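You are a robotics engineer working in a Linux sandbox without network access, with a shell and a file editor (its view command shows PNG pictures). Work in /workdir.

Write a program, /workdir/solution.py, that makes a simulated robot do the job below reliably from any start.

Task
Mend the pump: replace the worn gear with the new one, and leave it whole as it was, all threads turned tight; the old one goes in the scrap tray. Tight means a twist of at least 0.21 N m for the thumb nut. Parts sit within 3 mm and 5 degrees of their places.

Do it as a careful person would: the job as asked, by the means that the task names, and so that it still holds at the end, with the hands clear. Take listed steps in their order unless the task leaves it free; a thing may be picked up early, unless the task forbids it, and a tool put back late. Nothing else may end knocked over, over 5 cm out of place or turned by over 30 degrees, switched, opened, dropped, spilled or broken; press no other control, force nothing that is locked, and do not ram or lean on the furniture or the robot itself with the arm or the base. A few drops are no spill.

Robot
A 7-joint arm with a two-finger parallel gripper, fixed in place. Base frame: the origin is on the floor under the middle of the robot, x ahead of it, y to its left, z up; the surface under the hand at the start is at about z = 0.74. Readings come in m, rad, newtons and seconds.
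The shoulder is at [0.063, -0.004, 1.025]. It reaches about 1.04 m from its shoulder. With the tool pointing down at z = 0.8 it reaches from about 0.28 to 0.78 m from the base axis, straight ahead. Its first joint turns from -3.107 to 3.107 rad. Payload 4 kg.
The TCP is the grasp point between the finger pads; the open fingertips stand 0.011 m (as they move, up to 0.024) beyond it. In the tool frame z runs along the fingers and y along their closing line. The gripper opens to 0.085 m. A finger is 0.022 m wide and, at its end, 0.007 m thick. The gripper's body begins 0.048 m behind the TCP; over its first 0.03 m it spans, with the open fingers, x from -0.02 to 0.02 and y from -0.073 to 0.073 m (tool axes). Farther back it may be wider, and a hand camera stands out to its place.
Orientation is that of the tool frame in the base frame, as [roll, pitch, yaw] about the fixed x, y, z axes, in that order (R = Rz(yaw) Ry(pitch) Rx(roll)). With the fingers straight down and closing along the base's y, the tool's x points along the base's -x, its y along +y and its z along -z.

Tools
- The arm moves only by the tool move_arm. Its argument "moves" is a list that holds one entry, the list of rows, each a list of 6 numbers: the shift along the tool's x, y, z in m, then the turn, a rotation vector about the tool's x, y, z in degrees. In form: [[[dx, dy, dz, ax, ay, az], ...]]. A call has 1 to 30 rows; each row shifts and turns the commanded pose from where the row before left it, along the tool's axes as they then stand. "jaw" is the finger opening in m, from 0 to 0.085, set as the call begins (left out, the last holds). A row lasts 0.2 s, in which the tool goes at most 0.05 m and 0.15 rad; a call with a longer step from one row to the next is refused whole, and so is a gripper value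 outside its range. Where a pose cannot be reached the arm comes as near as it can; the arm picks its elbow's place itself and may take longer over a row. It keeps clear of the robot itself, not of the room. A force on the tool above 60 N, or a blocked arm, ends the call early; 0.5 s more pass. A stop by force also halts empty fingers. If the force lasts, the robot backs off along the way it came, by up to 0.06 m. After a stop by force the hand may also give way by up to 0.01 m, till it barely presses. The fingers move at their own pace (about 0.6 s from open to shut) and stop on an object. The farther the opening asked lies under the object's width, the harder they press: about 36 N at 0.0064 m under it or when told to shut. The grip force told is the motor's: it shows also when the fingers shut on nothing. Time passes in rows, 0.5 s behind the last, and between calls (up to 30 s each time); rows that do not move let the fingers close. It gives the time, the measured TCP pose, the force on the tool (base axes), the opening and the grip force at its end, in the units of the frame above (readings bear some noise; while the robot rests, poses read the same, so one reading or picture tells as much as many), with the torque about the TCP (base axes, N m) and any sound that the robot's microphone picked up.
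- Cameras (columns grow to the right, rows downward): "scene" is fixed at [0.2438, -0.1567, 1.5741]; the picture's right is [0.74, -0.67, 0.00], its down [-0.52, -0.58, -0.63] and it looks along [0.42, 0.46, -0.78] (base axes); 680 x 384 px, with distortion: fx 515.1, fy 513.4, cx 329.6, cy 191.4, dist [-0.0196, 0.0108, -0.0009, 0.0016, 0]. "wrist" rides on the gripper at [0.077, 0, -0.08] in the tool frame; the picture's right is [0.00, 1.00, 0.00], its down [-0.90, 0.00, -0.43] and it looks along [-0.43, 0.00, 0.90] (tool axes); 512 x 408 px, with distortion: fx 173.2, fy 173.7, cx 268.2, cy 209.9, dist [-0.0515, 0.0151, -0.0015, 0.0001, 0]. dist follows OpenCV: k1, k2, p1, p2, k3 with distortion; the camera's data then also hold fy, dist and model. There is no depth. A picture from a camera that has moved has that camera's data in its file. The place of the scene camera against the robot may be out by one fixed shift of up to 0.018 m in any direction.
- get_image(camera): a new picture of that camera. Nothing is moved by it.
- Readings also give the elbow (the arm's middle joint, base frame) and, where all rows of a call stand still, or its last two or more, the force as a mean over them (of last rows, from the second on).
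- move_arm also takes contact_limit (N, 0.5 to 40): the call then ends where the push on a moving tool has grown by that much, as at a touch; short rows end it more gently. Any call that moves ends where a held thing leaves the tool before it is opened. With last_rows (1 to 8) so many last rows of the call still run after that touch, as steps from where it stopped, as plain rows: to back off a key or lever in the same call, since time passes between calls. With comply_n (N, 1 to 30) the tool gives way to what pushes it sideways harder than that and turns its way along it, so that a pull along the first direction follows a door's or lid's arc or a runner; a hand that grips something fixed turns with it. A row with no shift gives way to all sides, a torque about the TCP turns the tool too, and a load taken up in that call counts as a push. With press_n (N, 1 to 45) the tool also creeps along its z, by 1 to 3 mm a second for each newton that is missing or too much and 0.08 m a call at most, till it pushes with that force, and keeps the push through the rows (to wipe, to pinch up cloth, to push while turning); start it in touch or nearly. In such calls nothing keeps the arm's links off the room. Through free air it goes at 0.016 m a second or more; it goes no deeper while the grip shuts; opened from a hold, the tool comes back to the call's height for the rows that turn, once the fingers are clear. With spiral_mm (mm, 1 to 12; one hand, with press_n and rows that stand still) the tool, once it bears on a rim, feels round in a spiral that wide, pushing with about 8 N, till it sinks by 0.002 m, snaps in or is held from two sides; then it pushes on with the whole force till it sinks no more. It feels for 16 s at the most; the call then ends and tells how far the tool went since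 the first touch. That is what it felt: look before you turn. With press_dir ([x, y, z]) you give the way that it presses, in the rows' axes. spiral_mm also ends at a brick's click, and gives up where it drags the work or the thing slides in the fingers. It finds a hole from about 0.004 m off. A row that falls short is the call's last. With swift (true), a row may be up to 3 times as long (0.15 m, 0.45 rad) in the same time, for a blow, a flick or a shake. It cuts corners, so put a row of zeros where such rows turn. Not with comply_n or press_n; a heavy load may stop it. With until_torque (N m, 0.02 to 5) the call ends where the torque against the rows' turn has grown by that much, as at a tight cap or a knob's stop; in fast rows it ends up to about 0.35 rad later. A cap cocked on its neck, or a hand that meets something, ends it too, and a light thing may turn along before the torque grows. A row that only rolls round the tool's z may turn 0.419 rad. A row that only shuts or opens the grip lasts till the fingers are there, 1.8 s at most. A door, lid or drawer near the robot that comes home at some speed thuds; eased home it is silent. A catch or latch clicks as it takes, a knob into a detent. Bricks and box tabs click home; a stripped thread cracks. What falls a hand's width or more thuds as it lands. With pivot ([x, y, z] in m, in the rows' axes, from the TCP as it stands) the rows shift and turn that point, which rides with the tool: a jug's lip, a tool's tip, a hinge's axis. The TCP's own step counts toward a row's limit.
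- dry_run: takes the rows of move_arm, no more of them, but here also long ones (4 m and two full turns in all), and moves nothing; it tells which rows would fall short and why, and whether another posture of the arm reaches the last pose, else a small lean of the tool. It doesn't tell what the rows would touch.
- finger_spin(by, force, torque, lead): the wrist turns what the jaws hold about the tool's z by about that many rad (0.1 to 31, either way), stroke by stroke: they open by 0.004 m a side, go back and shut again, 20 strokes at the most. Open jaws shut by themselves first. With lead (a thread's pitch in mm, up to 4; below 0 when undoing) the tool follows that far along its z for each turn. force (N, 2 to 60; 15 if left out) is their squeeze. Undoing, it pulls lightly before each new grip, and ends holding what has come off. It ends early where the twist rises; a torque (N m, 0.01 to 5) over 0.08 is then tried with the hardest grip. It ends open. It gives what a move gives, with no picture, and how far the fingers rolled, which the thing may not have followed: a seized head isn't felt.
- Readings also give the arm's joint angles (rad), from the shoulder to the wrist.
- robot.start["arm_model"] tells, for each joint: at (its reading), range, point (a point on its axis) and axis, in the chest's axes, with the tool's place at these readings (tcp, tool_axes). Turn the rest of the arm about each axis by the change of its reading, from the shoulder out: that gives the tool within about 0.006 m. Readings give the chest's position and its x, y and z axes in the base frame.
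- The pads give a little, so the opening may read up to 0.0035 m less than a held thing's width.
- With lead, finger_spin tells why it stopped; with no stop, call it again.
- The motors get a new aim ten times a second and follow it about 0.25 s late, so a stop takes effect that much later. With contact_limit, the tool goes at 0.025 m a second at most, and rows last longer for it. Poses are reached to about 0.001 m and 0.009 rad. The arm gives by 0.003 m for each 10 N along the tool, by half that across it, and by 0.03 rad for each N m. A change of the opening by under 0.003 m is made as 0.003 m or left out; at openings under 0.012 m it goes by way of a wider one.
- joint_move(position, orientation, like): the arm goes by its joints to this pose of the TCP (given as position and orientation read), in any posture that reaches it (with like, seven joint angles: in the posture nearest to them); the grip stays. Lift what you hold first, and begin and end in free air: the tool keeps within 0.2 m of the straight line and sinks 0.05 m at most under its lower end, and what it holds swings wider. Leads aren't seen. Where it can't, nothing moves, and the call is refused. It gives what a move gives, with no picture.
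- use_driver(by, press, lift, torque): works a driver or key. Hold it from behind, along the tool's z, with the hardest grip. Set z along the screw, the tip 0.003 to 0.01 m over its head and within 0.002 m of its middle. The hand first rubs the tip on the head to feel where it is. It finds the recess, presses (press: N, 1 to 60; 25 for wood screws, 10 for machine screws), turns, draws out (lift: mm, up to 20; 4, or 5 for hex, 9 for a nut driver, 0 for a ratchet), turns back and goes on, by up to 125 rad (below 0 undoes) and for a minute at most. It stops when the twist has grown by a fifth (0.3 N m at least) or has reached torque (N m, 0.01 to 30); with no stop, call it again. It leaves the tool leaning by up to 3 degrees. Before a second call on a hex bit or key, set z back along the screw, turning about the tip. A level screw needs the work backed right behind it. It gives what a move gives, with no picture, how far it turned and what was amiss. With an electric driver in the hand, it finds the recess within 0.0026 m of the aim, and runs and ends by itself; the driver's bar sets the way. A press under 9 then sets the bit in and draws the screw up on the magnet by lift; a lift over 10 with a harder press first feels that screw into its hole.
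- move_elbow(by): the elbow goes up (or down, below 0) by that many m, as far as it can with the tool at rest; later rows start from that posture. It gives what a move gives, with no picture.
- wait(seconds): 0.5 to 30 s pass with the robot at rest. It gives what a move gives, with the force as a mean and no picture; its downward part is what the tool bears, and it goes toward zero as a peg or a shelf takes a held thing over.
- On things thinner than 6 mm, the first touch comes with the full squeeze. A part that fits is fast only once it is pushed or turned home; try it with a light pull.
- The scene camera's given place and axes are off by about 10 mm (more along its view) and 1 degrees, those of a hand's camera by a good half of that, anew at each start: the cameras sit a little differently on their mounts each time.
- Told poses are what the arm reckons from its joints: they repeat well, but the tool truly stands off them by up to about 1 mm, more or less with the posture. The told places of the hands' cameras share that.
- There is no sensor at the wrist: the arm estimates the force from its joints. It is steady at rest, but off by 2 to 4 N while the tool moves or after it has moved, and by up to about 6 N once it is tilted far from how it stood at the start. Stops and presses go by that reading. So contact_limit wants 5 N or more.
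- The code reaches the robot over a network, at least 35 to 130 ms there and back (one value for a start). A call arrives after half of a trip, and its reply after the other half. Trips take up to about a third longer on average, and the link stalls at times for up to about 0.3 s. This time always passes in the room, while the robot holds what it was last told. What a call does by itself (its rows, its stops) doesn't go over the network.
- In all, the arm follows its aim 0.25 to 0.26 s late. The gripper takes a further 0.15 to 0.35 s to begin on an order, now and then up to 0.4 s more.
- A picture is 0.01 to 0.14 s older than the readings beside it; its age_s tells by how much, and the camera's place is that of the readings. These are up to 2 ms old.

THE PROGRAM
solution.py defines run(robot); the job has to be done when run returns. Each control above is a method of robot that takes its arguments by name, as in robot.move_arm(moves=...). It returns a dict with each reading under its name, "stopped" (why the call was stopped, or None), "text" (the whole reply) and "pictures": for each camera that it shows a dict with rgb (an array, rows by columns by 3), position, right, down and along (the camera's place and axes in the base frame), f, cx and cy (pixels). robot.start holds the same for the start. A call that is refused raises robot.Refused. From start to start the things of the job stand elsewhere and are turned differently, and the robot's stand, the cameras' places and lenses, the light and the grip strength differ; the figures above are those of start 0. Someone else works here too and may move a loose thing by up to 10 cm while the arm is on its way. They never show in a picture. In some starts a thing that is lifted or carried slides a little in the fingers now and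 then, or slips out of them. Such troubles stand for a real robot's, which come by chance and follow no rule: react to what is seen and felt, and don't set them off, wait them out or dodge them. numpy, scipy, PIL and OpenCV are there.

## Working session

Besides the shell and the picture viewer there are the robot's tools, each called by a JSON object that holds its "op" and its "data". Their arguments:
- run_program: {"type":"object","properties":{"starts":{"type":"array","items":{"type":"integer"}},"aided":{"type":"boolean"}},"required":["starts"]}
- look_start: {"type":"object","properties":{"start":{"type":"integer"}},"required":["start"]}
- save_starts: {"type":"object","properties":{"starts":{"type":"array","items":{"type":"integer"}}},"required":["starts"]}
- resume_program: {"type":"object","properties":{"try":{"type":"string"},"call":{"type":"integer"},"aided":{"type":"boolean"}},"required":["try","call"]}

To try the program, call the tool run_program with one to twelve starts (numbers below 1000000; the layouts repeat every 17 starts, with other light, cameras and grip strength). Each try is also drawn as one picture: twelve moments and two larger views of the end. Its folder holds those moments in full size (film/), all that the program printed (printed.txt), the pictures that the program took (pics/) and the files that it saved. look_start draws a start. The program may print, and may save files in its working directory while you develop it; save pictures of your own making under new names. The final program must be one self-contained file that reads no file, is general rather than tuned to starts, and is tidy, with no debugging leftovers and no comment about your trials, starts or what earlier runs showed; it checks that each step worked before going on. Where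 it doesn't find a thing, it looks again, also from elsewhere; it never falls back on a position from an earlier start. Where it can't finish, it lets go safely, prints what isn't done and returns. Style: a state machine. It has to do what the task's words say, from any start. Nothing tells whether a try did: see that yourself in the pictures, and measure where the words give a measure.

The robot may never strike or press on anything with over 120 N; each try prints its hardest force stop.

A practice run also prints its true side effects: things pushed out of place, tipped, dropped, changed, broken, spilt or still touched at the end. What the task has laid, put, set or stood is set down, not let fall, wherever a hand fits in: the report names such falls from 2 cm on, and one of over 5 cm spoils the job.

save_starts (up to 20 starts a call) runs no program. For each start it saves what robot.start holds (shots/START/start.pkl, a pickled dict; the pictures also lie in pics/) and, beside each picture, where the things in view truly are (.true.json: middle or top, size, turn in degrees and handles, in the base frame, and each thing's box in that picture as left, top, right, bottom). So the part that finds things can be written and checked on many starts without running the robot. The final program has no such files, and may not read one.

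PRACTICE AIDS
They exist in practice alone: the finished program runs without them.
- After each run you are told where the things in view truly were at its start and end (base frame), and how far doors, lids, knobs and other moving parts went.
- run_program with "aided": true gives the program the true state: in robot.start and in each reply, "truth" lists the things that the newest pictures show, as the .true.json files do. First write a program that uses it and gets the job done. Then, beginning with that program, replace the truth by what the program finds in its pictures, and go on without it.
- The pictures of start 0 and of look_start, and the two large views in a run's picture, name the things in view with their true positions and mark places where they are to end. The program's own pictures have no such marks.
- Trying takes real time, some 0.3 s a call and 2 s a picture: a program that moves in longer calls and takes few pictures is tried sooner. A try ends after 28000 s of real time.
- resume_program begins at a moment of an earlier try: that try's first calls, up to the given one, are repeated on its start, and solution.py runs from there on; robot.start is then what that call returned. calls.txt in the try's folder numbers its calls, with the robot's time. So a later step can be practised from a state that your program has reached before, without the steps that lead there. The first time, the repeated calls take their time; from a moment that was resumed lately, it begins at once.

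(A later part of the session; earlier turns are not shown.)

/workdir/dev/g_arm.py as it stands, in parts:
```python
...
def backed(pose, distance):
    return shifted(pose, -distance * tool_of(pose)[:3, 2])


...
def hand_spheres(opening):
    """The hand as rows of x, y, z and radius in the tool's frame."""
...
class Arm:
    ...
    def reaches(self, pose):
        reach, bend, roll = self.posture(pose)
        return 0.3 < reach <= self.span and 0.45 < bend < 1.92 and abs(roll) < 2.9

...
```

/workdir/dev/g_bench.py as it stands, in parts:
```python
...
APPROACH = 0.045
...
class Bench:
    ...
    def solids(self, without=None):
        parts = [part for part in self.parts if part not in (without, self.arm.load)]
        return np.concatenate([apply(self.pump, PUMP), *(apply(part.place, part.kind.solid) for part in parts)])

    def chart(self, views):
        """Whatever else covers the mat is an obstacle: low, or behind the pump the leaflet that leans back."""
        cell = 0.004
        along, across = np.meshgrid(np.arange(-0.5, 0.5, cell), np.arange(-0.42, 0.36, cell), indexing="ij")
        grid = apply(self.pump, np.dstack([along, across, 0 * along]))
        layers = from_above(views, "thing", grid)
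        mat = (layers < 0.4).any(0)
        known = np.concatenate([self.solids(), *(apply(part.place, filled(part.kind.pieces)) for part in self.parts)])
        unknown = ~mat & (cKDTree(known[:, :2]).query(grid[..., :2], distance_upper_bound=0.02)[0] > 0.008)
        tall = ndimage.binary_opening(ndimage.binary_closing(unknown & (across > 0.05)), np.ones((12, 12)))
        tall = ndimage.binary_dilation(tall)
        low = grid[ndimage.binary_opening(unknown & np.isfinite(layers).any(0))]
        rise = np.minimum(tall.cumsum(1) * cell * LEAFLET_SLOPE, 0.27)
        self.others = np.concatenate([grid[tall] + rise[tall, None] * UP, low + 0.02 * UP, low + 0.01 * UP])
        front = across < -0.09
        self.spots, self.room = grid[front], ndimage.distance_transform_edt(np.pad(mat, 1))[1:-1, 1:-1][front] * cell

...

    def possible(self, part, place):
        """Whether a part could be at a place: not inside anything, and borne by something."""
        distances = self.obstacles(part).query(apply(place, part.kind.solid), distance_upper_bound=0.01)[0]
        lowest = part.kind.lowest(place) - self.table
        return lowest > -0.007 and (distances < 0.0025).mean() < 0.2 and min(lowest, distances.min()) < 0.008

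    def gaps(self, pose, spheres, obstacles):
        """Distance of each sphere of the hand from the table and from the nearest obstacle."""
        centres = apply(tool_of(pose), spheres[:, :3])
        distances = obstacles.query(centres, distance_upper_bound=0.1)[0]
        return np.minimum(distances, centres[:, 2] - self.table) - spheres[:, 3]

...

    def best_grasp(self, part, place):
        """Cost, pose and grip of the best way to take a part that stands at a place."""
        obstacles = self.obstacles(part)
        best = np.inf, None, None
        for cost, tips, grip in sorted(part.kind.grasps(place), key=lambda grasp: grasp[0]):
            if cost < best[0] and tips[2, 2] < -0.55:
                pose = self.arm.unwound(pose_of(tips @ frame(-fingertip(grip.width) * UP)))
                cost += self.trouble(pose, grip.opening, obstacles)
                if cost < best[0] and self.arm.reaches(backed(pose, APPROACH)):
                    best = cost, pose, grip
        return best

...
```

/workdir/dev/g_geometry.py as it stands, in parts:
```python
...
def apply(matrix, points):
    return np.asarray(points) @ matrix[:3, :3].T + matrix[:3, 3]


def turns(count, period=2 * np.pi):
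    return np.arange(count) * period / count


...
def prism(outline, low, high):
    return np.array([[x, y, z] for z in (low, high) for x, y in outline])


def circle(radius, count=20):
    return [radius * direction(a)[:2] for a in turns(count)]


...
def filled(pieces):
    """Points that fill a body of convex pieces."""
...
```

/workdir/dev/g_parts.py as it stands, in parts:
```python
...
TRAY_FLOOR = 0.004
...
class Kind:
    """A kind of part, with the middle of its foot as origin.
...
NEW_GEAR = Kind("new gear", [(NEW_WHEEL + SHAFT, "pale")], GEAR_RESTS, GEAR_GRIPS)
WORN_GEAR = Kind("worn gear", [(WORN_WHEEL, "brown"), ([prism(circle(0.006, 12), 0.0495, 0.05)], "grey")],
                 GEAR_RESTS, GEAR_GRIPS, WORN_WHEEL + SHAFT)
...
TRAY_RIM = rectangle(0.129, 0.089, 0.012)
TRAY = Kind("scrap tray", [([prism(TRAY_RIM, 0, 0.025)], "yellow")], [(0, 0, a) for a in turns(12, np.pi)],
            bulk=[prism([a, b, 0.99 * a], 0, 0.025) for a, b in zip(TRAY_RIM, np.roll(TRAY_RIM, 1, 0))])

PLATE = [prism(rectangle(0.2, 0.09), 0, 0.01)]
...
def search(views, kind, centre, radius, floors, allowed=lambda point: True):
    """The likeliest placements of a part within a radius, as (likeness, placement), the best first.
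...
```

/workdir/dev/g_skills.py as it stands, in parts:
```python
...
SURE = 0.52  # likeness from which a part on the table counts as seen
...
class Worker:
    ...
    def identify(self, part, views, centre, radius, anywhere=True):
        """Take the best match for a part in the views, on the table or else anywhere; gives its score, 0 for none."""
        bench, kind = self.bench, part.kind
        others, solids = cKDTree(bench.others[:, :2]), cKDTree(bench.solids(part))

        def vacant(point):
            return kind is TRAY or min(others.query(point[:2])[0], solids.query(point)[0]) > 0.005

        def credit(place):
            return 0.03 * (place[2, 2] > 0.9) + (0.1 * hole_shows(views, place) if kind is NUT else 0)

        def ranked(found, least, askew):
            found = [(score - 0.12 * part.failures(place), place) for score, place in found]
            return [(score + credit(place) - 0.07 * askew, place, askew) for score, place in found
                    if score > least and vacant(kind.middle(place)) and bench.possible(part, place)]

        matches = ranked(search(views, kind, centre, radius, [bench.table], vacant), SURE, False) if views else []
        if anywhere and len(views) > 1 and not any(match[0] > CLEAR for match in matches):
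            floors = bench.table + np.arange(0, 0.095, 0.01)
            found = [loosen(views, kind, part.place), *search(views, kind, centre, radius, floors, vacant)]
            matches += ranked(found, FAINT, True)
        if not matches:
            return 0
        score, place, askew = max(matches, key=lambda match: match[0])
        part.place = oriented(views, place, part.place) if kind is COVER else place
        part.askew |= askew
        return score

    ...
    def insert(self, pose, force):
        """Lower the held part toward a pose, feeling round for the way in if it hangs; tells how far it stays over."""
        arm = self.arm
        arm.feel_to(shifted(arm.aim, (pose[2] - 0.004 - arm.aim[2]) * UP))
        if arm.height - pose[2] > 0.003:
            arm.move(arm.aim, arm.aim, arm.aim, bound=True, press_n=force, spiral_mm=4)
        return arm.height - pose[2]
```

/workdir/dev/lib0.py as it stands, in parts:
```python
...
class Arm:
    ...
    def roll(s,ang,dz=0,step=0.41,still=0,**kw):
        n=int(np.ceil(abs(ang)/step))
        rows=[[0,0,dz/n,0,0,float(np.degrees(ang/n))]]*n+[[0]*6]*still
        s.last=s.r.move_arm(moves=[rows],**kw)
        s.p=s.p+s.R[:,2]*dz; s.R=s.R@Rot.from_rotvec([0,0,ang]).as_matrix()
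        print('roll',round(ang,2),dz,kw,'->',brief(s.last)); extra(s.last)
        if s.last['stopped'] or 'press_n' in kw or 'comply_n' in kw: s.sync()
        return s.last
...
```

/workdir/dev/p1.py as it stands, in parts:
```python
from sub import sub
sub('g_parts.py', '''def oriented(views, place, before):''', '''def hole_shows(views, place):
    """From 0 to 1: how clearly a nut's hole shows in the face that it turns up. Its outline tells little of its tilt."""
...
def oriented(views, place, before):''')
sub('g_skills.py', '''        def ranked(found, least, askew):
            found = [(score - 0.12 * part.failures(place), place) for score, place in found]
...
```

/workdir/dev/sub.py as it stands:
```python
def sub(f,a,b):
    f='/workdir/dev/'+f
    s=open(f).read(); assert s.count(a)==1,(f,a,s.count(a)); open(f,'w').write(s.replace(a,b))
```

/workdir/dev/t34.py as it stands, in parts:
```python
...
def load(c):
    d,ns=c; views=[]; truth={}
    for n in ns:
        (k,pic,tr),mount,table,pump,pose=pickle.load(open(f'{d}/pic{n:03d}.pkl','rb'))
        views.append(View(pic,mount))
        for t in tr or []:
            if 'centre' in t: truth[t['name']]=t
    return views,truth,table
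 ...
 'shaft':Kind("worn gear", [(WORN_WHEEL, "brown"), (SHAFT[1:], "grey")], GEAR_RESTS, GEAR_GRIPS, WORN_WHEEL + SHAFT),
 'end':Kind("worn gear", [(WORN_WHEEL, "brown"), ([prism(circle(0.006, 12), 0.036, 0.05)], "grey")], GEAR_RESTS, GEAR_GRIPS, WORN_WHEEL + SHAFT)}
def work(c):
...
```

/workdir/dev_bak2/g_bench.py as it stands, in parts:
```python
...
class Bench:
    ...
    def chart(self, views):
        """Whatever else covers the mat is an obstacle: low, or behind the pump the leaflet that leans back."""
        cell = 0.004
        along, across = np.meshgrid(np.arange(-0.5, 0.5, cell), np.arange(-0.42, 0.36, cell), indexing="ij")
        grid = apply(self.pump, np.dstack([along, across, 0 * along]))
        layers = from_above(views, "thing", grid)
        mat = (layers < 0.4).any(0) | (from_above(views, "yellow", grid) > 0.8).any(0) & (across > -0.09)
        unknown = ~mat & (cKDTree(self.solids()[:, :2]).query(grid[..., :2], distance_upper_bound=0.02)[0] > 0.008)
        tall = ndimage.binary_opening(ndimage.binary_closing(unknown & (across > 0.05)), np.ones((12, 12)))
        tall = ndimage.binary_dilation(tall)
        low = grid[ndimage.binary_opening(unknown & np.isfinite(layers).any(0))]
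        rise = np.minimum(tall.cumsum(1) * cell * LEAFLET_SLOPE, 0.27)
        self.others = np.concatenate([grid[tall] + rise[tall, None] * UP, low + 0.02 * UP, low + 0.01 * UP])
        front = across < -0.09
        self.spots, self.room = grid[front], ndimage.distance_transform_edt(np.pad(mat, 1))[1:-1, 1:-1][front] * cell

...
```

```bash
cd /workdir/dev; python3 - <<'E'
import pickle
R=pickle.load(open('/workdir/dev/gearcases.pkl','rb'))
for r in sorted(R,key=lambda r:(r[4],r[2])):
    print(r[:5])
    for k,(a,b) in r[5].items(): print('    ',k,a[:3],'|',b[:3])
E
```

```text
('027_start1', 352, 16, np.float64(0.794), np.False_)
     disc [(0.27, 38.7, 119), (0.27, 38.7, 118), (0.26, 37.4, 119)] | [(0.56, 1.8, 14), (0.56, 1.7, 14), (0.56, 1.7, 13)]
     shaft [(0.25, 39.1, 117), (0.25, 31.7, 30), (0.24, 38.9, 118)] | [(0.51, 0.9, 14), (0.51, 0.9, 14), (0.51, 0.9, 14)]
     end [(0.26, 31.7, 30), (0.25, 39.4, 117), (0.25, 39.3, 117)] | [(0.53, 0.9, 15), (0.53, 0.8, 15), (0.53, 0.9, 15)]
('026_start0', 226, 31, np.float64(0.764), np.False_)
     disc [(0.64, 0.4, 28), (0.64, 0.4, 28), (0.63, 0.5, 28)] | [(0.63, 1.0, 27), (0.53, 14.2, 135), (0.53, 14.5, 134)]
     shaft [(0.61, 0.7, 29), (0.61, 0.7, 29), (0.61, 0.7, 29)] | [(0.61, 0.8, 28), (0.5, 1.2, 20), (0.49, 4.1, 58)]
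     end [(0.64, 0.7, 29), (0.64, 0.7, 29), (0.64, 0.7, 29)] | [(0.64, 1.1, 28), (0.53, 1.1, 21), (0.49, 14.2, 135)]
('045_start16', 307, 120, np.float64(0.757), np.False_)
     disc [(0.7, 1.8, 116), (0.68, 1.5, 117), (0.66, 2.7, 117)] | [(0.7, 1.4, 113), (0.7, 1.9, 113), (0.69, 1.8, 114)]
     shaft [(0.67, 1.7, 116), (0.67, 1.7, 116), (0.65, 2.1, 118)] | [(0.67, 1.3, 112), (0.67, 1.3, 112), (0.67, 1.6, 112)]
     end [(0.69, 1.7, 116), (0.69, 1.7, 116), (0.68, 2.3, 117)] | [(0.71, 1.6, 114), (0.7, 1.8, 113), (0.69, 1.3, 113)]
('045_start10', 196, 0, np.float64(0.769), np.True_)
     disc [(0.62, 1.0, 0), (0.62, 1.0, 0), (0.62, 1.0, 0)] | [(0.63, 2.1, 0), (0.63, 2.1, 0), (0.63, 2.1, 0)]
     shaft [(0.54, 1.0, 0), (0.54, 1.0, 0), (0.54, 1.0, 0)] | [(0.55, 2.5, 1), (0.55, 2.5, 1), (0.54, 2.6, 1)]
     end [(0.57, 1.0, 0), (0.57, 1.0, 0), (0.57, 1.0, 0)] | [(0.57, 2.0, 2), (0.57, 1.9, 3), (0.57, 2.4, 1)]
('045_start12', 243, 0, np.float64(0.769), np.True_)
     disc [(0.62, 1.9, 0), (0.62, 1.9, 0), (0.41, 9.7, 120)] | [(0.64, 4.3, 0), (0.64, 4.4, 0), (0.64, 4.4, 0)]
     shaft [(0.54, 1.9, 0), (0.54, 1.9, 0), (0.36, 3.5, 29)] | [(0.55, 4.3, 1), (0.55, 4.3, 1), (0.55, 4.3, 1)]
     end [(0.56, 1.9, 0), (0.56, 1.9, 0), (0.36, 11.6, 119)] | [(0.57, 3.9, 1), (0.57, 4.1, 1), (0.57, 4.1, 1)]
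('045_start13', 280, 0, np.float64(0.769), np.True_)
     disc [(0.67, 0.3, 0), (0.67, 0.3, 0), (0.43, 9.5, 120)] | [(0.68, 1.5, 1), (0.68, 1.5, 0), (0.67, 1.4, 0)]
     shaft [(0.58, 0.3, 0), (0.58, 0.3, 0), (0.37, 9.7, 119)] | [(0.57, 1.6, 0), (0.57, 1.6, 0), (0.57, 1.6, 0)]
     end [(0.6, 0.3, 0), (0.59, 0.3, 0), (0.39, 9.8, 119)] | [(0.59, 1.6, 1), (0.59, 1.6, 1), (0.59, 1.6, 0)]
('045_start16', 197, 0, np.float64(0.769), np.True_)
     disc [(0.63, 1.1, 0), (0.63, 1.0, 0), (0.62, 1.0, 0)] | [(0.64, 2.2, 0), (0.64, 2.3, 0), (0.64, 2.4, 0)]
     shaft [(0.57, 1.1, 0), (0.57, 1.0, 0), (0.56, 0.9, 0)] | [(0.57, 2.7, 1), (0.57, 2.8, 1), (0.57, 2.8, 1)]
     end [(0.59, 1.0, 0), (0.59, 1.0, 0), (0.58, 1.0, 0)] | [(0.59, 2.6, 1), (0.59, 2.7, 1), (0.59, 2.6, 1)]
('045_start2', 243, 0, np.float64(0.769), np.True_)
     disc [(0.61, 1.5, 0), (0.61, 1.5, 0), (0.61, 1.5, 0)] | [(0.62, 3.5, 1), (0.62, 3.5, 1), (0.62, 3.5, 1)]
     shaft [(0.54, 1.5, 0), (0.54, 1.5, 0), (0.54, 1.5, 0)] | [(0.54, 3.1, 1), (0.54, 3.1, 1), (0.54, 3.1, 1)]
     end [(0.57, 1.5, 0), (0.57, 1.5, 0), (0.57, 1.5, 0)] | [(0.58, 2.3, 2), (0.58, 2.8, 1), (0.58, 2.9, 1)]
('045_start2', 307, 0, np.float64(0.769), np.True_)
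     disc [(0.61, 1.4, 0), (0.61, 1.3, 0), (0.45, 10.3, 120)] | [(0.62, 3.3, 1), (0.62, 3.4, 0), (0.62, 3.3, 0)]
     shaft [(0.55, 1.3, 0), (0.55, 1.3, 0), (0.38, 2.4, 29)] | [(0.55, 2.8, 1), (0.55, 2.9, 1), (0.55, 2.9, 1)]
     end [(0.57, 1.3, 0), (0.57, 1.3, 0), (0.4, 10.3, 120)] | [(0.58, 2.5, 1), (0.58, 2.4, 1), (0.58, 2.5, 1)]
('045_start7', 247, 0, np.float64(0.769), np.True_)
     disc [(0.63, 0.8, 0), (0.63, 0.8, 0), (0.63, 0.9, 0)] | [(0.66, 2.5, 0), (0.66, 2.6, 0), (0.66, 2.6, 0)]
     shaft [(0.56, 0.8, 0), (0.56, 0.8, 0), (0.56, 0.8, 0)] | [(0.58, 3.1, 1), (0.57, 3.2, 1), (0.57, 3.2, 1)]
     end [(0.59, 0.7, 0), (0.59, 0.7, 0), (0.59, 0.7, 0)] | [(0.6, 2.7, 1), (0.6, 3.0, 1), (0.6, 3.0, 1)]
('045_start7', 310, 0, np.float64(0.769), np.True_)
     disc [(0.67, 0.7, 0), (0.42, 3.1, 29), (0.41, 9.5, 119)] | [(0.68, 1.9, 0), (0.68, 1.9, 0), (0.68, 2.0, 0)]
     shaft [(0.6, 0.7, 0), (0.38, 3.3, 29), (0.37, 2.4, 29)] | [(0.59, 1.8, 0), (0.59, 2.3, 1), (0.59, 2.2, 1)]
     end [(0.62, 0.7, 0), (0.38, 9.5, 120), (0.37, 2.9, 28)] | [(0.62, 2.0, 1), (0.62, 2.1, 1), (0.61, 2.1, 1)]
('023_start17', 177, 0, np.float64(0.769), np.True_)
     disc [(0.61, 0.8, 0), (0.61, 0.8, 0), (0.42, 10.1, 119)] | [(0.61, 2.2, 1), (0.61, 2.2, 1), (0.61, 2.3, 1)]
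     shaft [(0.53, 0.9, 0), (0.53, 0.9, 0), (0.37, 2.4, 29)] | [(0.54, 1.2, 3), (0.54, 2.0, 2), (0.54, 2.0, 2)]
     end [(0.55, 0.9, 0), (0.55, 0.9, 0), (0.39, 10.2, 119)] | [(0.56, 1.8, 2), (0.55, 1.9, 2), (0.55, 1.9, 2)]
('023_start17', 535, 0, np.float64(0.769), np.True_)
     disc [(0.65, 0.8, 0), (0.4, 10.8, 119), (0.39, 9.9, 119)] | [(0.65, 2.1, 0), (0.65, 2.1, 0), (0.65, 2.1, 0)]
     shaft [(0.58, 0.8, 0), (0.35, 1.6, 29), (0.35, 3.8, 29)] | [(0.56, 2.4, 1), (0.56, 2.4, 1), (0.56, 2.4, 1)]
     end [(0.6, 0.7, 0), (0.38, 10.4, 119), (0.37, 10.7, 119)] | [(0.6, 1.5, 1), (0.6, 0.9, 1), (0.59, 2.3, 1)]
('023_start17', 795, 0, np.float64(0.769), np.True_)
     disc [(0.62, 0.5, 0), (0.61, 0.5, 0), (0.41, 9.6, 120)] | [(0.64, 2.2, 1), (0.64, 2.2, 1), (0.64, 2.3, 1)]
     shaft [(0.54, 0.5, 0), (0.54, 0.5, 0), (0.38, 2.4, 28)] | [(0.55, 1.7, 2), (0.55, 1.7, 2), (0.55, 1.7, 2)]
     end [(0.56, 0.5, 0), (0.56, 0.5, 0), (0.38, 9.9, 119)] | [(0.58, 1.5, 2), (0.57, 1.5, 2), (0.57, 1.6, 2)]
('023_start37', 299, 0, np.float64(0.769), np.True_)
     disc [(0.63, 1.0, 0), (0.63, 1.0, 0), (0.63, 1.1, 0)] | [(0.65, 1.1, 2), (0.64, 1.4, 2), (0.64, 1.4, 2)]
     shaft [(0.53, 0.9, 0), (0.53, 0.9, 0), (0.53, 0.9, 0)] | [(0.54, 2.7, 3), (0.54, 3.3, 2), (0.54, 3.3, 2)]
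     end [(0.56, 0.9, 0), (0.56, 0.9, 0), (0.56, 0.9, 0)] | [(0.57, 3.3, 1), (0.57, 3.3, 2), (0.56, 3.2, 2)]
('023_start36', 348, 0, np.float64(0.769), np.True_)
     disc [(0.7, 0.9, 0), (0.42, 9.1, 120), (0.42, 10.6, 119)] | [(0.7, 1.1, 0), (0.7, 1.1, 0), (0.69, 1.1, 0)]
     shaft [(0.6, 0.9, 0), (0.4, 9.4, 121), (0.37, 2.7, 31)] | [(0.61, 0.9, 0), (0.61, 0.9, 1), (0.6, 0.9, 1)]
     end [(0.62, 0.9, 0), (0.39, 9.7, 120), (0.38, 9.4, 119)] | [(0.63, 1.6, 3), (0.63, 0.9, 1), (0.62, 0.9, 1)]
('023_start37', 485, 0, np.float64(0.769), np.True_)
     disc [(0.63, 1.2, 0), (0.63, 1.2, 0), (0.63, 1.1, 0)] | [(0.65, 1.2, 2), (0.65, 1.2, 2), (0.64, 1.2, 2)]
     shaft [(0.54, 1.0, 0), (0.54, 1.0, 0), (0.54, 0.9, 0)] | [(0.55, 2.9, 2), (0.55, 2.9, 2), (0.55, 2.9, 2)]
     end [(0.57, 1.0, 0), (0.57, 1.0, 0), (0.57, 1.0, 0)] | [(0.57, 3.0, 2), (0.57, 2.9, 2), (0.57, 2.9, 2)]
('023_start47', 201, 0, np.float64(0.769), np.True_)
     disc [(0.68, 1.2, 0), (0.43, 9.8, 120), (0.42, 2.8, 30)] | [(0.66, 2.7, 0), (0.66, 2.7, 0), (0.66, 2.7, 0)]
     shaft [(0.61, 1.2, 0), (0.44, 3.2, 30), (0.43, 3.1, 30)] | [(0.57, 1.6, 2), (0.57, 2.7, 1), (0.57, 2.7, 1)]
     end [(0.63, 1.1, 0), (0.4, 2.7, 30), (0.39, 12.4, 118)] | [(0.59, 1.9, 0), (0.59, 0.4, 3), (0.59, 2.6, 1)]
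('045_start0', 202, 31, np.float64(0.768), np.True_)
     disc [(0.61, 1.1, 28), (0.61, 1.1, 28), (0.6, 1.1, 28)] | [(0.64, 3.1, 26), (0.64, 3.1, 26), (0.64, 3.1, 26)]
     shaft [(0.56, 1.7, 29), (0.56, 1.7, 29), (0.56, 1.4, 29)] | [(0.56, 2.7, 28), (0.56, 3.1, 27), (0.55, 3.0, 26)]
     end [(0.58, 1.7, 29), (0.58, 1.5, 29), (0.58, 1.6, 29)] | [(0.58, 3.0, 27), (0.58, 2.7, 28), (0.58, 3.0, 27)]
('045_start10', 258, 31, np.float64(0.768), np.True_)
     disc [(0.65, 0.7, 28), (0.65, 0.9, 28), (0.64, 0.9, 28)] | [(0.55, 14.7, 132), (0.55, 14.7, 132), (0.54, 14.7, 132)]
     shaft [(0.55, 0.9, 28), (0.55, 0.9, 28), (0.53, 0.6, 29)] | [(0.53, 2.6, 40), (0.48, 14.7, 132), (0.48, 14.7, 132)]
     end [(0.57, 0.9, 28), (0.57, 0.9, 28), (0.56, 0.6, 29)] | [(0.57, 1.3, 27), (0.5, 0.9, 24), (0.5, 14.7, 132)]
('045_start12', 174, 31, np.float64(0.768), np.True_)
     disc [(0.63, 2.3, 29), (0.63, 2.3, 29), (0.63, 2.3, 29)] | [(0.66, 4.0, 28), (0.66, 4.1, 28), (0.66, 4.0, 28)]
     shaft [(0.54, 2.4, 29), (0.54, 2.4, 29), (0.54, 2.4, 29)] | [(0.55, 4.0, 28), (0.55, 4.0, 29), (0.55, 4.0, 29)]
     end [(0.57, 2.5, 29), (0.56, 2.4, 29), (0.56, 2.3, 29)] | [(0.58, 4.2, 29), (0.58, 4.2, 29), (0.58, 4.2, 29)]
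('045_start12', 308, 31, np.float64(0.768), np.True_)
     disc [(0.54, 1.7, 28), (0.48, 2.1, 29), (0.48, 2.1, 29)] | [(0.64, 3.7, 28), (0.63, 4.1, 28), (0.51, 17.6, 134)]
     shaft [(0.49, 1.7, 29), (0.46, 2.0, 30), (0.46, 2.0, 30)] | [(0.52, 4.1, 27), (0.52, 4.0, 27), (0.44, 17.6, 134)]
     end [(0.52, 1.7, 28), (0.48, 1.9, 29), (0.48, 1.9, 29)] | [(0.55, 4.0, 27), (0.49, 4.2, 42), (0.47, 17.6, 134)]
('045_start7', 172, 31, np.float64(0.768), np.True_)
     disc [(0.67, 0.4, 28), (0.67, 0.4, 29), (0.67, 0.4, 29)] | [(0.68, 1.4, 28), (0.68, 1.3, 28), (0.6, 0.9, 22)]
     shaft [(0.55, 0.5, 28), (0.55, 0.5, 28), (0.55, 0.6, 28)] | [(0.56, 2.0, 27), (0.56, 2.0, 27), (0.5, 1.0, 21)]
     end [(0.58, 0.5, 28), (0.58, 0.5, 28), (0.57, 0.4, 27)] | [(0.59, 2.0, 27), (0.59, 2.1, 27), (0.54, 0.9, 22)]
('045_start2', 172, 74, np.float64(0.767), np.True_)
     disc [(0.58, 6.3, 87), (0.58, 6.3, 87), (0.58, 6.3, 87)] | [(0.61, 1.9, 70), (0.61, 1.9, 70), (0.6, 2.2, 73)]
     shaft [(0.6, 5.8, 85), (0.6, 5.8, 85), (0.6, 5.8, 85)] | [(0.73, 1.9, 70), (0.72, 1.9, 66), (0.72, 1.9, 66)]
     end [(0.62, 6.1, 86), (0.61, 6.1, 86), (0.61, 6.0, 86)] | [(0.68, 2.1, 72), (0.68, 2.1, 72), (0.66, 2.3, 74)]
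('045_start13', 212, 77, np.float64(0.766), np.True_)
     disc [(0.53, 16.1, 91), (0.52, 16.2, 91), (0.52, 4.5, 87)] | [(0.6, 14.5, 104), (0.6, 14.5, 104), (0.6, 14.5, 104)]
     shaft [(0.59, 3.2, 83), (0.58, 3.4, 83), (0.51, 4.5, 86)] | [(0.68, 1.1, 74), (0.68, 1.1, 74), (0.68, 1.1, 74)]
     end [(0.56, 3.9, 85), (0.55, 4.3, 86), (0.47, 5.2, 88)] | [(0.65, 1.4, 75), (0.65, 1.3, 75), (0.65, 1.3, 75)]
('045_start0', 330, 90, np.float64(0.763), np.True_)
     disc [(0.53, 4.4, 116), (0.53, 2.3, 89), (0.52, 2.5, 89)] | [(0.65, 19.8, 101), (0.65, 13.5, 77), (0.63, 20.9, 101)]
     shaft [(0.59, 2.2, 88), (0.59, 2.2, 88), (0.58, 1.8, 87)] | [(0.62, 0.9, 98), (0.62, 0.9, 98), (0.61, 18.4, 103)]
     end [(0.58, 2.2, 88), (0.58, 2.2, 88), (0.57, 2.6, 89)] | [(0.63, 12.8, 78), (0.62, 1.7, 96), (0.62, 1.7, 96)]
('045_start0', 361, 90, np.float64(0.763), np.True_)
     disc [(0.54, 2.6, 89), (0.53, 2.6, 89), (0.53, 13.9, 92)] | [(0.66, 18.6, 102), (0.66, 19.0, 101), (0.65, 12.8, 77)]
     shaft [(0.59, 1.9, 87), (0.59, 2.4, 88), (0.59, 2.4, 88)] | [(0.6, 0.7, 81), (0.6, 0.7, 81), (0.6, 0.7, 81)]
     end [(0.57, 2.7, 89), (0.57, 2.7, 89), (0.57, 2.7, 89)] | [(0.6, 11.9, 78), (0.6, 13.4, 78), (0.59, 2.0, 93)]
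('045_start0', 431, 90, np.float64(0.762), np.True_)
     disc [(0.59, 12.9, 93), (0.59, 12.9, 93), (0.58, 1.5, 87)] | [(0.62, 12.8, 98), (0.62, 12.7, 98), (0.62, 12.7, 98)]
     shaft [(0.62, 1.6, 87), (0.62, 1.6, 87), (0.62, 1.5, 86)] | [(0.66, 1.7, 77), (0.66, 1.7, 77), (0.65, 1.5, 81)]
     end [(0.63, 1.8, 88), (0.62, 1.8, 88), (0.62, 1.8, 88)] | [(0.64, 1.4, 82), (0.64, 1.4, 82), (0.64, 1.4, 82)]
('045_start0', 391, 90, np.float64(0.763), np.True_)
     disc [(0.53, 2.9, 89), (0.53, 2.9, 89), (0.52, 2.7, 89)] | [(0.67, 18.4, 101), (0.66, 18.2, 102), (0.66, 11.6, 76)]
     shaft [(0.58, 2.5, 89), (0.58, 2.5, 89), (0.58, 2.1, 87)] | [(0.61, 1.2, 80), (0.61, 1.2, 80), (0.61, 1.2, 80)]
     end [(0.57, 2.8, 89), (0.57, 2.8, 89), (0.56, 2.6, 89)] | [(0.62, 11.1, 77), (0.61, 12.0, 77), (0.6, 1.5, 97)]
('045_start0', 524, 90, np.float64(0.763), np.True_)
     disc [(0.61, 14.8, 91), (0.61, 14.8, 91), (0.61, 14.8, 91)] | [(0.62, 14.6, 93), (0.62, 14.6, 93), (0.62, 1.3, 91)]
     shaft [(0.63, 2.8, 89), (0.63, 2.8, 89), (0.63, 2.5, 88)] | [(0.64, 2.1, 90), (0.64, 2.1, 90), (0.64, 2.2, 91)]
     end [(0.62, 2.5, 88), (0.62, 2.6, 88), (0.62, 2.9, 89)] | [(0.63, 1.7, 91), (0.63, 1.7, 91), (0.63, 2.2, 91)]
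('045_start0', 469, 90, np.float64(0.763), np.True_)
     disc [(0.61, 2.7, 91), (0.61, 2.7, 91), (0.6, 2.4, 89)] | [(0.63, 1.6, 94), (0.63, 1.6, 94), (0.62, 1.6, 92)]
     shaft [(0.65, 2.3, 88), (0.65, 2.2, 88), (0.65, 2.2, 88)] | [(0.74, 7.1, 100), (0.72, 7.3, 97), (0.71, 7.8, 98)]
     end [(0.65, 2.4, 88), (0.65, 2.5, 88), (0.65, 2.3, 87)] | [(0.66, 1.3, 90), (0.66, 1.4, 89), (0.66, 1.3, 90)]
('045_start14', 310, 90, np.float64(0.762), np.True_)
     disc [(0.61, 1.5, 93), (0.61, 1.5, 93), (0.6, 1.3, 93)] | [(0.64, 1.4, 96), (0.63, 2.3, 101), (0.63, 2.2, 101)]
     shaft [(0.64, 1.4, 93), (0.64, 1.5, 93), (0.64, 1.5, 93)] | [(0.66, 2.3, 101), (0.66, 2.3, 101), (0.66, 2.0, 98)]
     end [(0.63, 1.4, 93), (0.63, 1.7, 92), (0.63, 1.7, 92)] | [(0.65, 1.3, 96), (0.65, 1.5, 96), (0.65, 1.5, 96)]
('045_start0', 271, 120, np.float64(0.761), np.True_)
     disc [(0.58, 1.4, 118), (0.58, 1.4, 118), (0.53, 0.6, 118)] | [(0.58, 2.1, 118), (0.58, 2.1, 118), (0.51, 2.5, 116)]
     shaft [(0.52, 1.6, 118), (0.52, 1.6, 118), (0.47, 0.9, 118)] | [(0.54, 12.8, 63), (0.54, 12.8, 63), (0.54, 12.8, 64)]
     end [(0.55, 1.5, 118), (0.55, 1.5, 118), (0.52, 0.9, 118)] | [(0.56, 2.0, 117), (0.56, 2.0, 117), (0.48, 1.2, 117)]
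('045_start14', 174, 120, np.float64(0.761), np.True_)
     disc [(0.59, 1.6, 117), (0.59, 1.6, 117), (0.58, 2.8, 119)] | [(0.63, 15.0, 69), (0.62, 1.8, 112), (0.62, 1.7, 112)]
     shaft [(0.54, 2.1, 117), (0.54, 2.1, 117), (0.53, 2.5, 118)] | [(0.57, 14.8, 66), (0.57, 14.8, 69), (0.57, 15.0, 66)]
     end [(0.58, 2.0, 117), (0.58, 2.0, 117), (0.57, 2.5, 118)] | [(0.6, 2.0, 112), (0.6, 2.0, 112), (0.59, 2.2, 110)]
('045_start14', 239, 120, np.float64(0.761), np.True_)
     disc [(0.63, 1.8, 117), (0.63, 1.8, 117), (0.63, 2.0, 117)] | [(0.64, 14.7, 64), (0.64, 14.7, 64), (0.64, 2.1, 117)]
     shaft [(0.59, 2.0, 117), (0.59, 2.0, 117), (0.58, 2.1, 117)] | [(0.61, 15.0, 62), (0.61, 15.0, 62), (0.61, 15.1, 61)]
     end [(0.6, 1.9, 117), (0.6, 1.9, 117), (0.6, 2.1, 117)] | [(0.6, 2.2, 118), (0.6, 2.2, 118), (0.6, 2.4, 118)]
('045_start16', 254, 120, np.float64(0.761), np.True_)
     disc [(0.62, 1.5, 116), (0.62, 1.6, 116), (0.62, 1.5, 116)] | [(0.67, 1.3, 111), (0.67, 1.3, 111), (0.67, 1.3, 111)]
     shaft [(0.55, 13.3, 85), (0.55, 13.3, 85), (0.54, 13.3, 85)] | [(0.61, 14.3, 68), (0.61, 14.3, 68), (0.61, 14.3, 68)]
     end [(0.57, 1.5, 116), (0.57, 1.5, 116), (0.57, 1.8, 116)] | [(0.6, 1.3, 111), (0.6, 1.3, 111), (0.6, 1.4, 111)]
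```

```bash
cd /workdir/dev; cp -r /workdir/dev /workdir/dev_bak5; python3 - <<'E'
from sub import sub
sub('g_parts.py','([prism(circle(0.006, 12), 0.0495, 0.05)], "grey")','([prism(circle(0.006, 12), 0.036, 0.05)], "grey")')
sub('g_parts.py','''TRAY = Kind("scrap tray", [([prism(TRAY_RIM, 0, 0.025)], "yellow")], [(0, 0, a) for a in turns(12, np.pi)],
            bulk=[prism([a, b, 0.99 * a], 0, 0.025) for a, b in zip(TRAY_RIM, np.roll(TRAY_RIM, 1, 0))])
''','''TRAY_WALLS = [prism([a, b, 0.99 * a], 0, 0.025) for a, b in zip(TRAY_RIM, np.roll(TRAY_RIM, 1, 0))]
TRAY = Kind("scrap tray", [([prism(TRAY_RIM, 0, 0.025)], "yellow")], [(0, 0, a) for a in turns(12, np.pi)],
            bulk=[prism(TRAY_RIM, 0, TRAY_FLOOR), *TRAY_WALLS])
''')
sub('g_bench.py','''        known = np.concatenate([self.solids(), *(apply(part.place, filled(part.kind.pieces)) for part in self.parts)])
        unknown = ~mat & (cKDTree(known[:, :2]).query(grid[..., :2], distance_upper_bound=0.02)[0] > 0.008)
''','''        unknown = ~mat & (cKDTree(self.solids()[:, :2]).query(grid[..., :2], distance_upper_bound=0.02)[0] > 0.008)
''')
sub('g_bench.py','''    def possible(self, part, place):
''','''    def floor(self, part, point):
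        """The height on which a part rests at a point: that of the table or of the tray's floor."""
        trays = [other for other in self.parts if other.kind is TRAY and other is not part]
        inside = any((abs(apply(np.linalg.inv(tray.place), point)[:2]) < np.max(TRAY_RIM, 0)).all() for tray in trays)
        return self.table + TRAY_FLOOR * inside

    def possible(self, part, place):
''')
sub('g_bench.py','''    def best_grasp(self, part, place):
''','''    def shuts_freely(self, pose, grip, obstacles):
        """Whether the fingers can close to a grip's width without catching an obstacle."""
        widths = np.linspace(grip.width, grip.opening, 3, endpoint=False)
        return all(self.gaps(pose, hand_spheres(width), obstacles).min() > -0.001 for width in widths)

    def best_grasp(self, part, place):
''')
sub('g_bench.py','''                if cost < best[0] and self.arm.reaches(backed(pose, APPROACH)):
                    best = cost, pose, grip
''','''                if (cost < best[0] and self.arm.reaches(backed(pose, APPROACH))
                        and self.shuts_freely(pose, grip, obstacles)):
                    best = cost, pose, grip
''')
sub('g_skills.py','''        matches = ranked(search(views, kind, centre, radius, [bench.table], vacant), SURE, False) if views else []
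''','''        floors = [bench.floor(part, centre)]
        matches = ranked(search(views, kind, centre, radius, floors, vacant), SURE, False) if views else []
''')
E
cat harness.py | head -80; cat build.py
```

```text
# ================= development harness
import time, pickle, traceback
np.set_printoptions(suppress=True, precision=4, linewidth=200)
_LOG = open('log.txt', 'w')
def log(*a):
    print(*a, file=_LOG); _LOG.flush()
def _f(F):
    return f"{F[:3,3]} tilt {np.degrees(np.arccos(np.clip(F[2,2],-1,1))):.1f} yaw {np.degrees(yaw_of(F)):.1f}"
class Proxy:
    def __init__(s, r): s.r = r; s.start = r.start; s.Refused = r.Refused; s.n = 0; s.truth = None; s.t0 = time.time(); s.pics = []
    def __getattr__(s, name):
        def f(**k):
            r = getattr(s.r, name)(**k); s.n += 1
            if name == 'get_image':
                s.truth = r.get('truth'); s.pics.append((s.n, r['pictures'][k['camera']], s.truth))
                pickle.dump((s.pics[-1], JOB.mount.copy(), JOB.bench.table, JOB.bench.pump, JOB.arm.measured()), open(f'pic{s.n:03d}.pkl', 'wb'))
                log(f"  [{s.n}] image", *[f"\n        T {t['name']} {t['centre']} y{t['yaw']} t{t['tilt']}" for t in (s.truth or []) if 'centre' in t and t['name'] not in ('leaflet','pump gasket') and s.changed(t)])
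            else:
                o = {a: b for a, b in k.items() if a not in ('moves','position','orientation','like')}
                log(f"  [{s.n}] {name[:4]}{len(k['moves'][0]) if 'moves' in k else ''} {o or ''} t={r['clock']} p={np.array(r['position'])} o={r['orientation']} q7={r['joint angles'][6]:.2f} q3={r['joint angles'][2]:.1f} F={r['force']} Mz={r['torque'][2]} w={r['grip_width']} {(r['stopped'] or '')[:90]}",
                    *[l for l in r['text'].split('\n') if l.startswith(('the tool went','fingers rolled','out of reach','sound','heard')) or 'thud' in l or 'crack' in l or 'click' in l])
            return r
        return f
    seen = set()
    def changed(s, t):
        k = (t['name'], *t['centre'], t['yaw'], t['tilt']); new = k not in s.seen; s.seen.add(k); return new
def _wrap(cls, name, after=None):
    g = getattr(cls, name)
    def f(self, *a, **k):
        if name not in ('identify', 'teeth'): log(f"> {name}", *[x.kind.name for x in a if isinstance(x, Part)], f"(real {time.time()-JOB.robot.t0:.0f})")
        try: r = g(self, *a, **k)
        except Setback as e:
            if not getattr(e, 'told', 0): log('!! SETBACK', e); e.told = 1
            raise
        if after: log('<', name, after(self, r, *a))
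        return r
    setattr(cls, name, f)
for _s in State:
    if hasattr(Repair, _s.name.lower()): _wrap(Repair, _s.name.lower())
_wrap(Repair, 'calibrate', lambda s, r, *a: f"mount {s.mount*1000} table {s.bench.table:.4f} pump {_f(s.bench.pump)}")
_wrap(Worker, 'touch', lambda s, r, *a: f"{r*1000:.1f} mm")
_wrap(Worker, 'check_hold', lambda s, r: _f(s.arm.load.hold))
_wrap(Worker, 'lift', lambda s, r, *a: f"{_f(s.arm.load.hold)} {s.arm.load.grip}")
_wrap(Worker, 'insert', lambda s, r, *a: f"{r*1000:.1f} mm")
_wrap(Worker, 'identify', lambda s, r, p, *a: f"{r} {p.middle} t{np.degrees(np.arccos(np.clip(p.place[2,2],-1,1))):.0f} askew {p.askew}")
_wrap(Repair, 'teeth', lambda s, r, *a: f"{a[2]} mean {r.mean():.2f} amp {abs(r @ np.exp(10j*turns(120)))/60:.2f} phase {np.degrees(np.angle(r @ np.exp(10j*turns(120))))/10:.1f}")
_wrap(Worker, 'park'); _wrap(Worker, 'nudge'); _wrap(Worker, 'pick'); _wrap(Repair, 'get_clear'); _wrap(Repair, 'unscrew'); _wrap(Repair, 'start_thread'); _wrap(Repair, 'run_down')
_search = search
def search(views, kind, *a, **k):
    r = _search(views, kind, *a, **k)
    log('  search', kind.name, len(views), ' | '.join(f"{s:.2f} {kind.middle(F)} t{np.degrees(np.arccos(np.clip(F[2,2],-1,1))):.0f} y{np.degrees(yaw_of(F)):.1f}" for s, F in r[:3]))
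    return r
_fit = fit
def fit(views, bodies, place_of, start, spread, reaches):
    x = _fit(views, bodies, place_of, start, spread, reaches)
    if len(start) == 4: log('  inhand', x * 1000, round(likeness(views, bodies, place_of(start)), 2), round(likeness(views, bodies, place_of(x)), 2))
    return x
def run(robot):
    global JOB
    JOB = Repair(Proxy(robot))
    try:
        MODE(JOB)
    except Exception:
        log(traceback.format_exc()); print(traceback.format_exc()[-600:])
    log('end real', time.time() - JOB.robot.t0)
def MODE(job): job.run()
import sys,re
out=[]
for f in ('geometry','vision','parts','arm','bench','skills','job'):
    s=open(f'/workdir/dev/g_{f}.py').read()
    s=re.sub(r'^from g_\w+ import \*\n','',s)
    out.append(s.strip('\n'))
s='\n\n\n'.join(out)+'\n'
if 'final' not in sys.argv:
    s+=open('/workdir/dev/harness.py').read()
    for f in sys.argv[1:]: s+='\n'+open(f).read()
open('/workdir/solution.py','w').write(s)
compile(s,'solution.py','exec'); print(len(s.split('\n')),'lines')
```

```bash
cd /workdir/dev; python3 build.py m_tray.py; cat > t35.py <<'E'
import sys; sys.path.insert(0,'/workdir/dev')
from g_job import *
print(len(TRAY.solid), TRAY.height, np.max(TRAY_RIM,0), WORN_GEAR.height)
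E
python3 t35.py
```

```text
1532 lines
3388 0.025 [0.0645 0.0445] 0.05
```

{"op": "run_program", "data": {"starts": [0,14,16,13,5,9], "aided": true}}

```text
start 0: the program ran to its end; ended at 610 s after 326 calls; force stops 0; side effects: none; picture: runs/046_start0/film.png
truly, at the start (base frame, m): new gear middle [0.671, 0.121, 0.765], turned 166.0 degrees; pump gasket middle [0.61, 0.25, 0.791], turned -90.0 degrees; pump cover middle [0.61, 0.25, 0.797], turned -90.0 degrees; thumb nut middle [0.61, 0.304, 0.817], turned -90.0 degrees; thumb nut middle [0.61, 0.196, 0.817], turned -90.0 degrees; scrap tray top [0.7, 0.01, 0.744], turned -90.0 degrees; leaflet middle [0.808, 0.342, 0.873], turned -90.0 degrees
truly, at the end (base frame, m): steel gear middle [0.61, 0.266, 0.779], turned -90.0 degrees; new gear middle [0.671, 0.121, 0.765], turned 166.0 degrees; pump gasket middle [0.61, 0.25, 0.791], turned -90.0 degrees; pump cover middle [0.459, 0.25, 0.751], turned -90.0 degrees; thumb nut middle [0.49, 0.382, 0.749], turned 35.0 degrees; thumb nut middle [0.49, 0.121, 0.749], turned 30.0 degrees; worn gear middle [0.7, 0.009, 0.769], turned 21.0 degrees; scrap tray top [0.7, 0.01, 0.744], turned -90.0 degrees; leaflet middle [0.808, 0.342, 0.873], turned -90.0 degrees; scrap tray middle [0.7, 0.01, 0.752], turned -90.0 degrees
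round 0 done
round 1 done
round 2 done
round 3 done

start 14: the program ran to its end; ended at 693 s after 340 calls; force stops 0; side effects: none; picture: runs/046_start14/film.png
truly, at the start (base frame, m): new gear middle [0.691, 0.08, 0.758], turned -59.0 degrees; pump gasket middle [0.66, 0.25, 0.791], turned -90.0 degrees; pump cover middle [0.66, 0.25, 0.797], turned -90.0 degrees; thumb nut middle [0.66, 0.304, 0.817], turned -90.0 degrees; thumb nut middle [0.66, 0.196, 0.817], turned -90.0 degrees; scrap tray top [0.751, 0.01, 0.744], turned -91.0 degrees
truly, at the end (base frame, m): steel gear middle [0.66, 0.266, 0.779], turned -90.0 degrees; new gear middle [0.691, 0.08, 0.758], turned -60.0 degrees; pump gasket middle [0.66, 0.25, 0.791], turned -90.0 degrees; pump cover middle [0.508, 0.25, 0.751], turned -90.0 degrees; thumb nut middle [0.536, 0.377, 0.749], turned 41.0 degrees; thumb nut middle [0.54, 0.121, 0.749], turned 34.0 degrees; worn gear middle [0.753, 0.008, 0.769], turned -56.0 degrees; scrap tray top [0.752, 0.009, 0.744], turned -93.0 degrees; leaflet middle [0.838, 0.31, 0.873], turned -89.0 degrees; scrap tray middle [0.752, 0.009, 0.752], turned -93.0 degrees
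round 0 done
round 1 done
round 2 done
round 3 done

start 16: the program ran to its end; ended at 633 s after 322 calls; force stops 0; side effects: none; picture: runs/046_start16/film.png
truly, at the start (base frame, m): new gear middle [0.69, 0.172, 0.765], turned 155.0 degrees; pump gasket middle [0.66, 0.3, 0.791], turned -90.0 degrees; pump cover middle [0.66, 0.3, 0.797], turned -90.0 degrees; thumb nut middle [0.66, 0.354, 0.817], turned -90.0 degrees; thumb nut middle [0.66, 0.246, 0.817], turned -90.0 degrees; scrap tray top [0.75, 0.06, 0.744], turned -90.0 degrees
truly, at the end (base frame, m): steel gear middle [0.66, 0.316, 0.779], turned -90.0 degrees; new gear middle [0.69, 0.172, 0.765], turned 155.0 degrees; pump gasket middle [0.66, 0.3, 0.791], turned -90.0 degrees; pump cover middle [0.507, 0.289, 0.751], turned -90.0 degrees; thumb nut middle [0.515, 0.404, 0.749], turned 47.0 degrees; thumb nut middle [0.54, 0.172, 0.749], turned 21.0 degrees; worn gear middle [0.757, 0.059, 0.769], turned -145.0 degrees; scrap tray top [0.755, 0.059, 0.744], turned -90.0 degrees; leaflet middle [0.859, 0.427, 0.873], turned -94.0 degrees; scrap tray middle [0.755, 0.059, 0.752], turned -90.0 degrees
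round 0 done
round 1 done
round 2 done
round 3 done

start 13: the program ran to its end; ended at 1143 s after 618 calls; force stops 0; side effects: none; picture: runs/046_start13/film.png
truly, at the start (base frame, m): new gear middle [0.539, 0.098, 0.764], turned 141.0 degrees; pump gasket middle [0.61, 0.3, 0.791], turned -90.0 degrees; pump cover middle [0.61, 0.3, 0.797], turned -90.0 degrees; thumb nut middle [0.61, 0.354, 0.817], turned -90.0 degrees; thumb nut middle [0.61, 0.246, 0.817], turned -90.0 degrees; scrap tray top [0.654, 0.06, 0.744], turned 81.0 degrees; scrap tray middle [0.654, 0.06, 0.752], turned 81.0 degrees
truly, at the end (base frame, m): new gear middle [0.539, 0.098, 0.764], turned 141.0 degrees; pump gasket middle [0.61, 0.3, 0.791], turned -90.0 degrees; pump cover middle [0.459, 0.3, 0.751], turned -90.0 degrees; worn gear middle [0.867, 0.09, 0.759], turned -165.0 degrees; scrap tray top [0.66, 0.058, 0.744], turned 81.0 degrees; scrap tray middle [0.66, 0.058, 0.752], turned 81.0 degrees
round 0 done
round 1 done
the hand doesn't fit in at the worn gear
the hand doesn't fit in at the worn gear
the hand doesn't fit in at the worn gear
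the hand doesn't fit in at the worn gear
the hand doesn't fit in at the worn gear
the worn gear isn't to be seen
the worn gear isn't to be seen
the worn gear isn't to be seen
the worn gear isn't to be seen
Traceback (most recent call last):
  File "solution.py", line 1501, in run
    MODE(JOB)
    ~~~~^^^^^
  File "solution.py", line 1530, in MODE
    drive(job, drop); drive(job, job.scrap_worn_gear); print('round', k, 'done')
                      ~~~~~^^^^^^^^^^^^^^^^^^^^^^^^^^
  File "solution.py", line 1515, in drive
    log('## FAILED'); raise RuntimeError('gave up')
                      ^^^^^^^^^^^^^^^^^^^^^^^^^^^^^
RuntimeError: gave up

start 5: the program ran to its end; ended at 638 s after 337 calls; force stops 0; side effects: none; picture: runs/046_start5/film.png
truly, at the start (base frame, m): new gear middle [0.495, 0.127, 0.765], turned -117.0 degrees; pump gasket middle [0.61, 0.3, 0.791], turned -90.0 degrees; pump cover middle [0.61, 0.3, 0.797], turned -90.0 degrees; thumb nut middle [0.61, 0.354, 0.817], turned -90.0 degrees; thumb nut middle [0.61, 0.246, 0.817], turned -90.0 degrees; scrap tray top [0.7, 0.06, 0.744], turned -90.0 degrees
truly, at the end (base frame, m): steel gear middle [0.61, 0.316, 0.779], turned -90.0 degrees; new gear middle [0.495, 0.127, 0.765], turned -117.0 degrees; pump gasket middle [0.61, 0.3, 0.791], turned -90.0 degrees; pump cover middle [0.454, 0.317, 0.751], turned -90.0 degrees; thumb nut middle [0.49, 0.432, 0.749], turned 48.0 degrees; thumb nut middle [0.474, 0.203, 0.749], turned 37.0 degrees; worn gear middle [0.706, 0.063, 0.769], turned 61.0 degrees; scrap tray top [0.707, 0.058, 0.744], turned -88.0 degrees; leaflet middle [0.827, 0.414, 0.873], turned -90.0 degrees; scrap tray middle [0.707,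 0.058, 0.752], turned -88.0 degrees
round 0 done
round 1 done
round 2 done
round 3 done

start 9: the program ran to its end; ended at 777 s after 391 calls; force stops 0; side effects: none; picture: runs/046_start9/film.png
truly, at the start (base frame, m): new gear middle [0.703, 0.26, 0.765], turned 124.0 degrees; pump gasket middle [0.61, 0.3, 0.791], turned -90.0 degrees; pump cover middle [0.61, 0.3, 0.797], turned -90.0 degrees; thumb nut middle [0.61, 0.354, 0.817], turned -90.0 degrees; thumb nut middle [0.61, 0.246, 0.817], turned -90.0 degrees; scrap tray top [0.7, 0.06, 0.744], turned -90.0 degrees
truly, at the end (base frame, m): steel gear middle [0.61, 0.317, 0.779], turned -90.0 degrees; new gear middle [0.703, 0.26, 0.765], turned 124.0 degrees; pump gasket middle [0.61, 0.3, 0.791], turned -90.0 degrees; pump cover middle [0.458, 0.3, 0.751], turned -90.0 degrees; thumb nut middle [0.489, 0.432, 0.749], turned 45.0 degrees; thumb nut middle [0.49, 0.172, 0.749], turned 39.0 degrees; worn gear middle [0.706, 0.071, 0.769], turned -80.0 degrees; scrap tray top [0.703, 0.059, 0.744], turned -90.0 degrees; scrap tray middle [0.703, 0.059, 0.752], turned -90.0 degrees; leaflet middle [0.867, 0.416, 0.873], turned -85.0 degrees
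round 0 done
round 1 done
the arm didn't get there (fell short)
the arm didn't get there (fell short)
the arm didn't get there (fell short)
the arm didn't get there (fell short)
round 2 done
round 3 done
```

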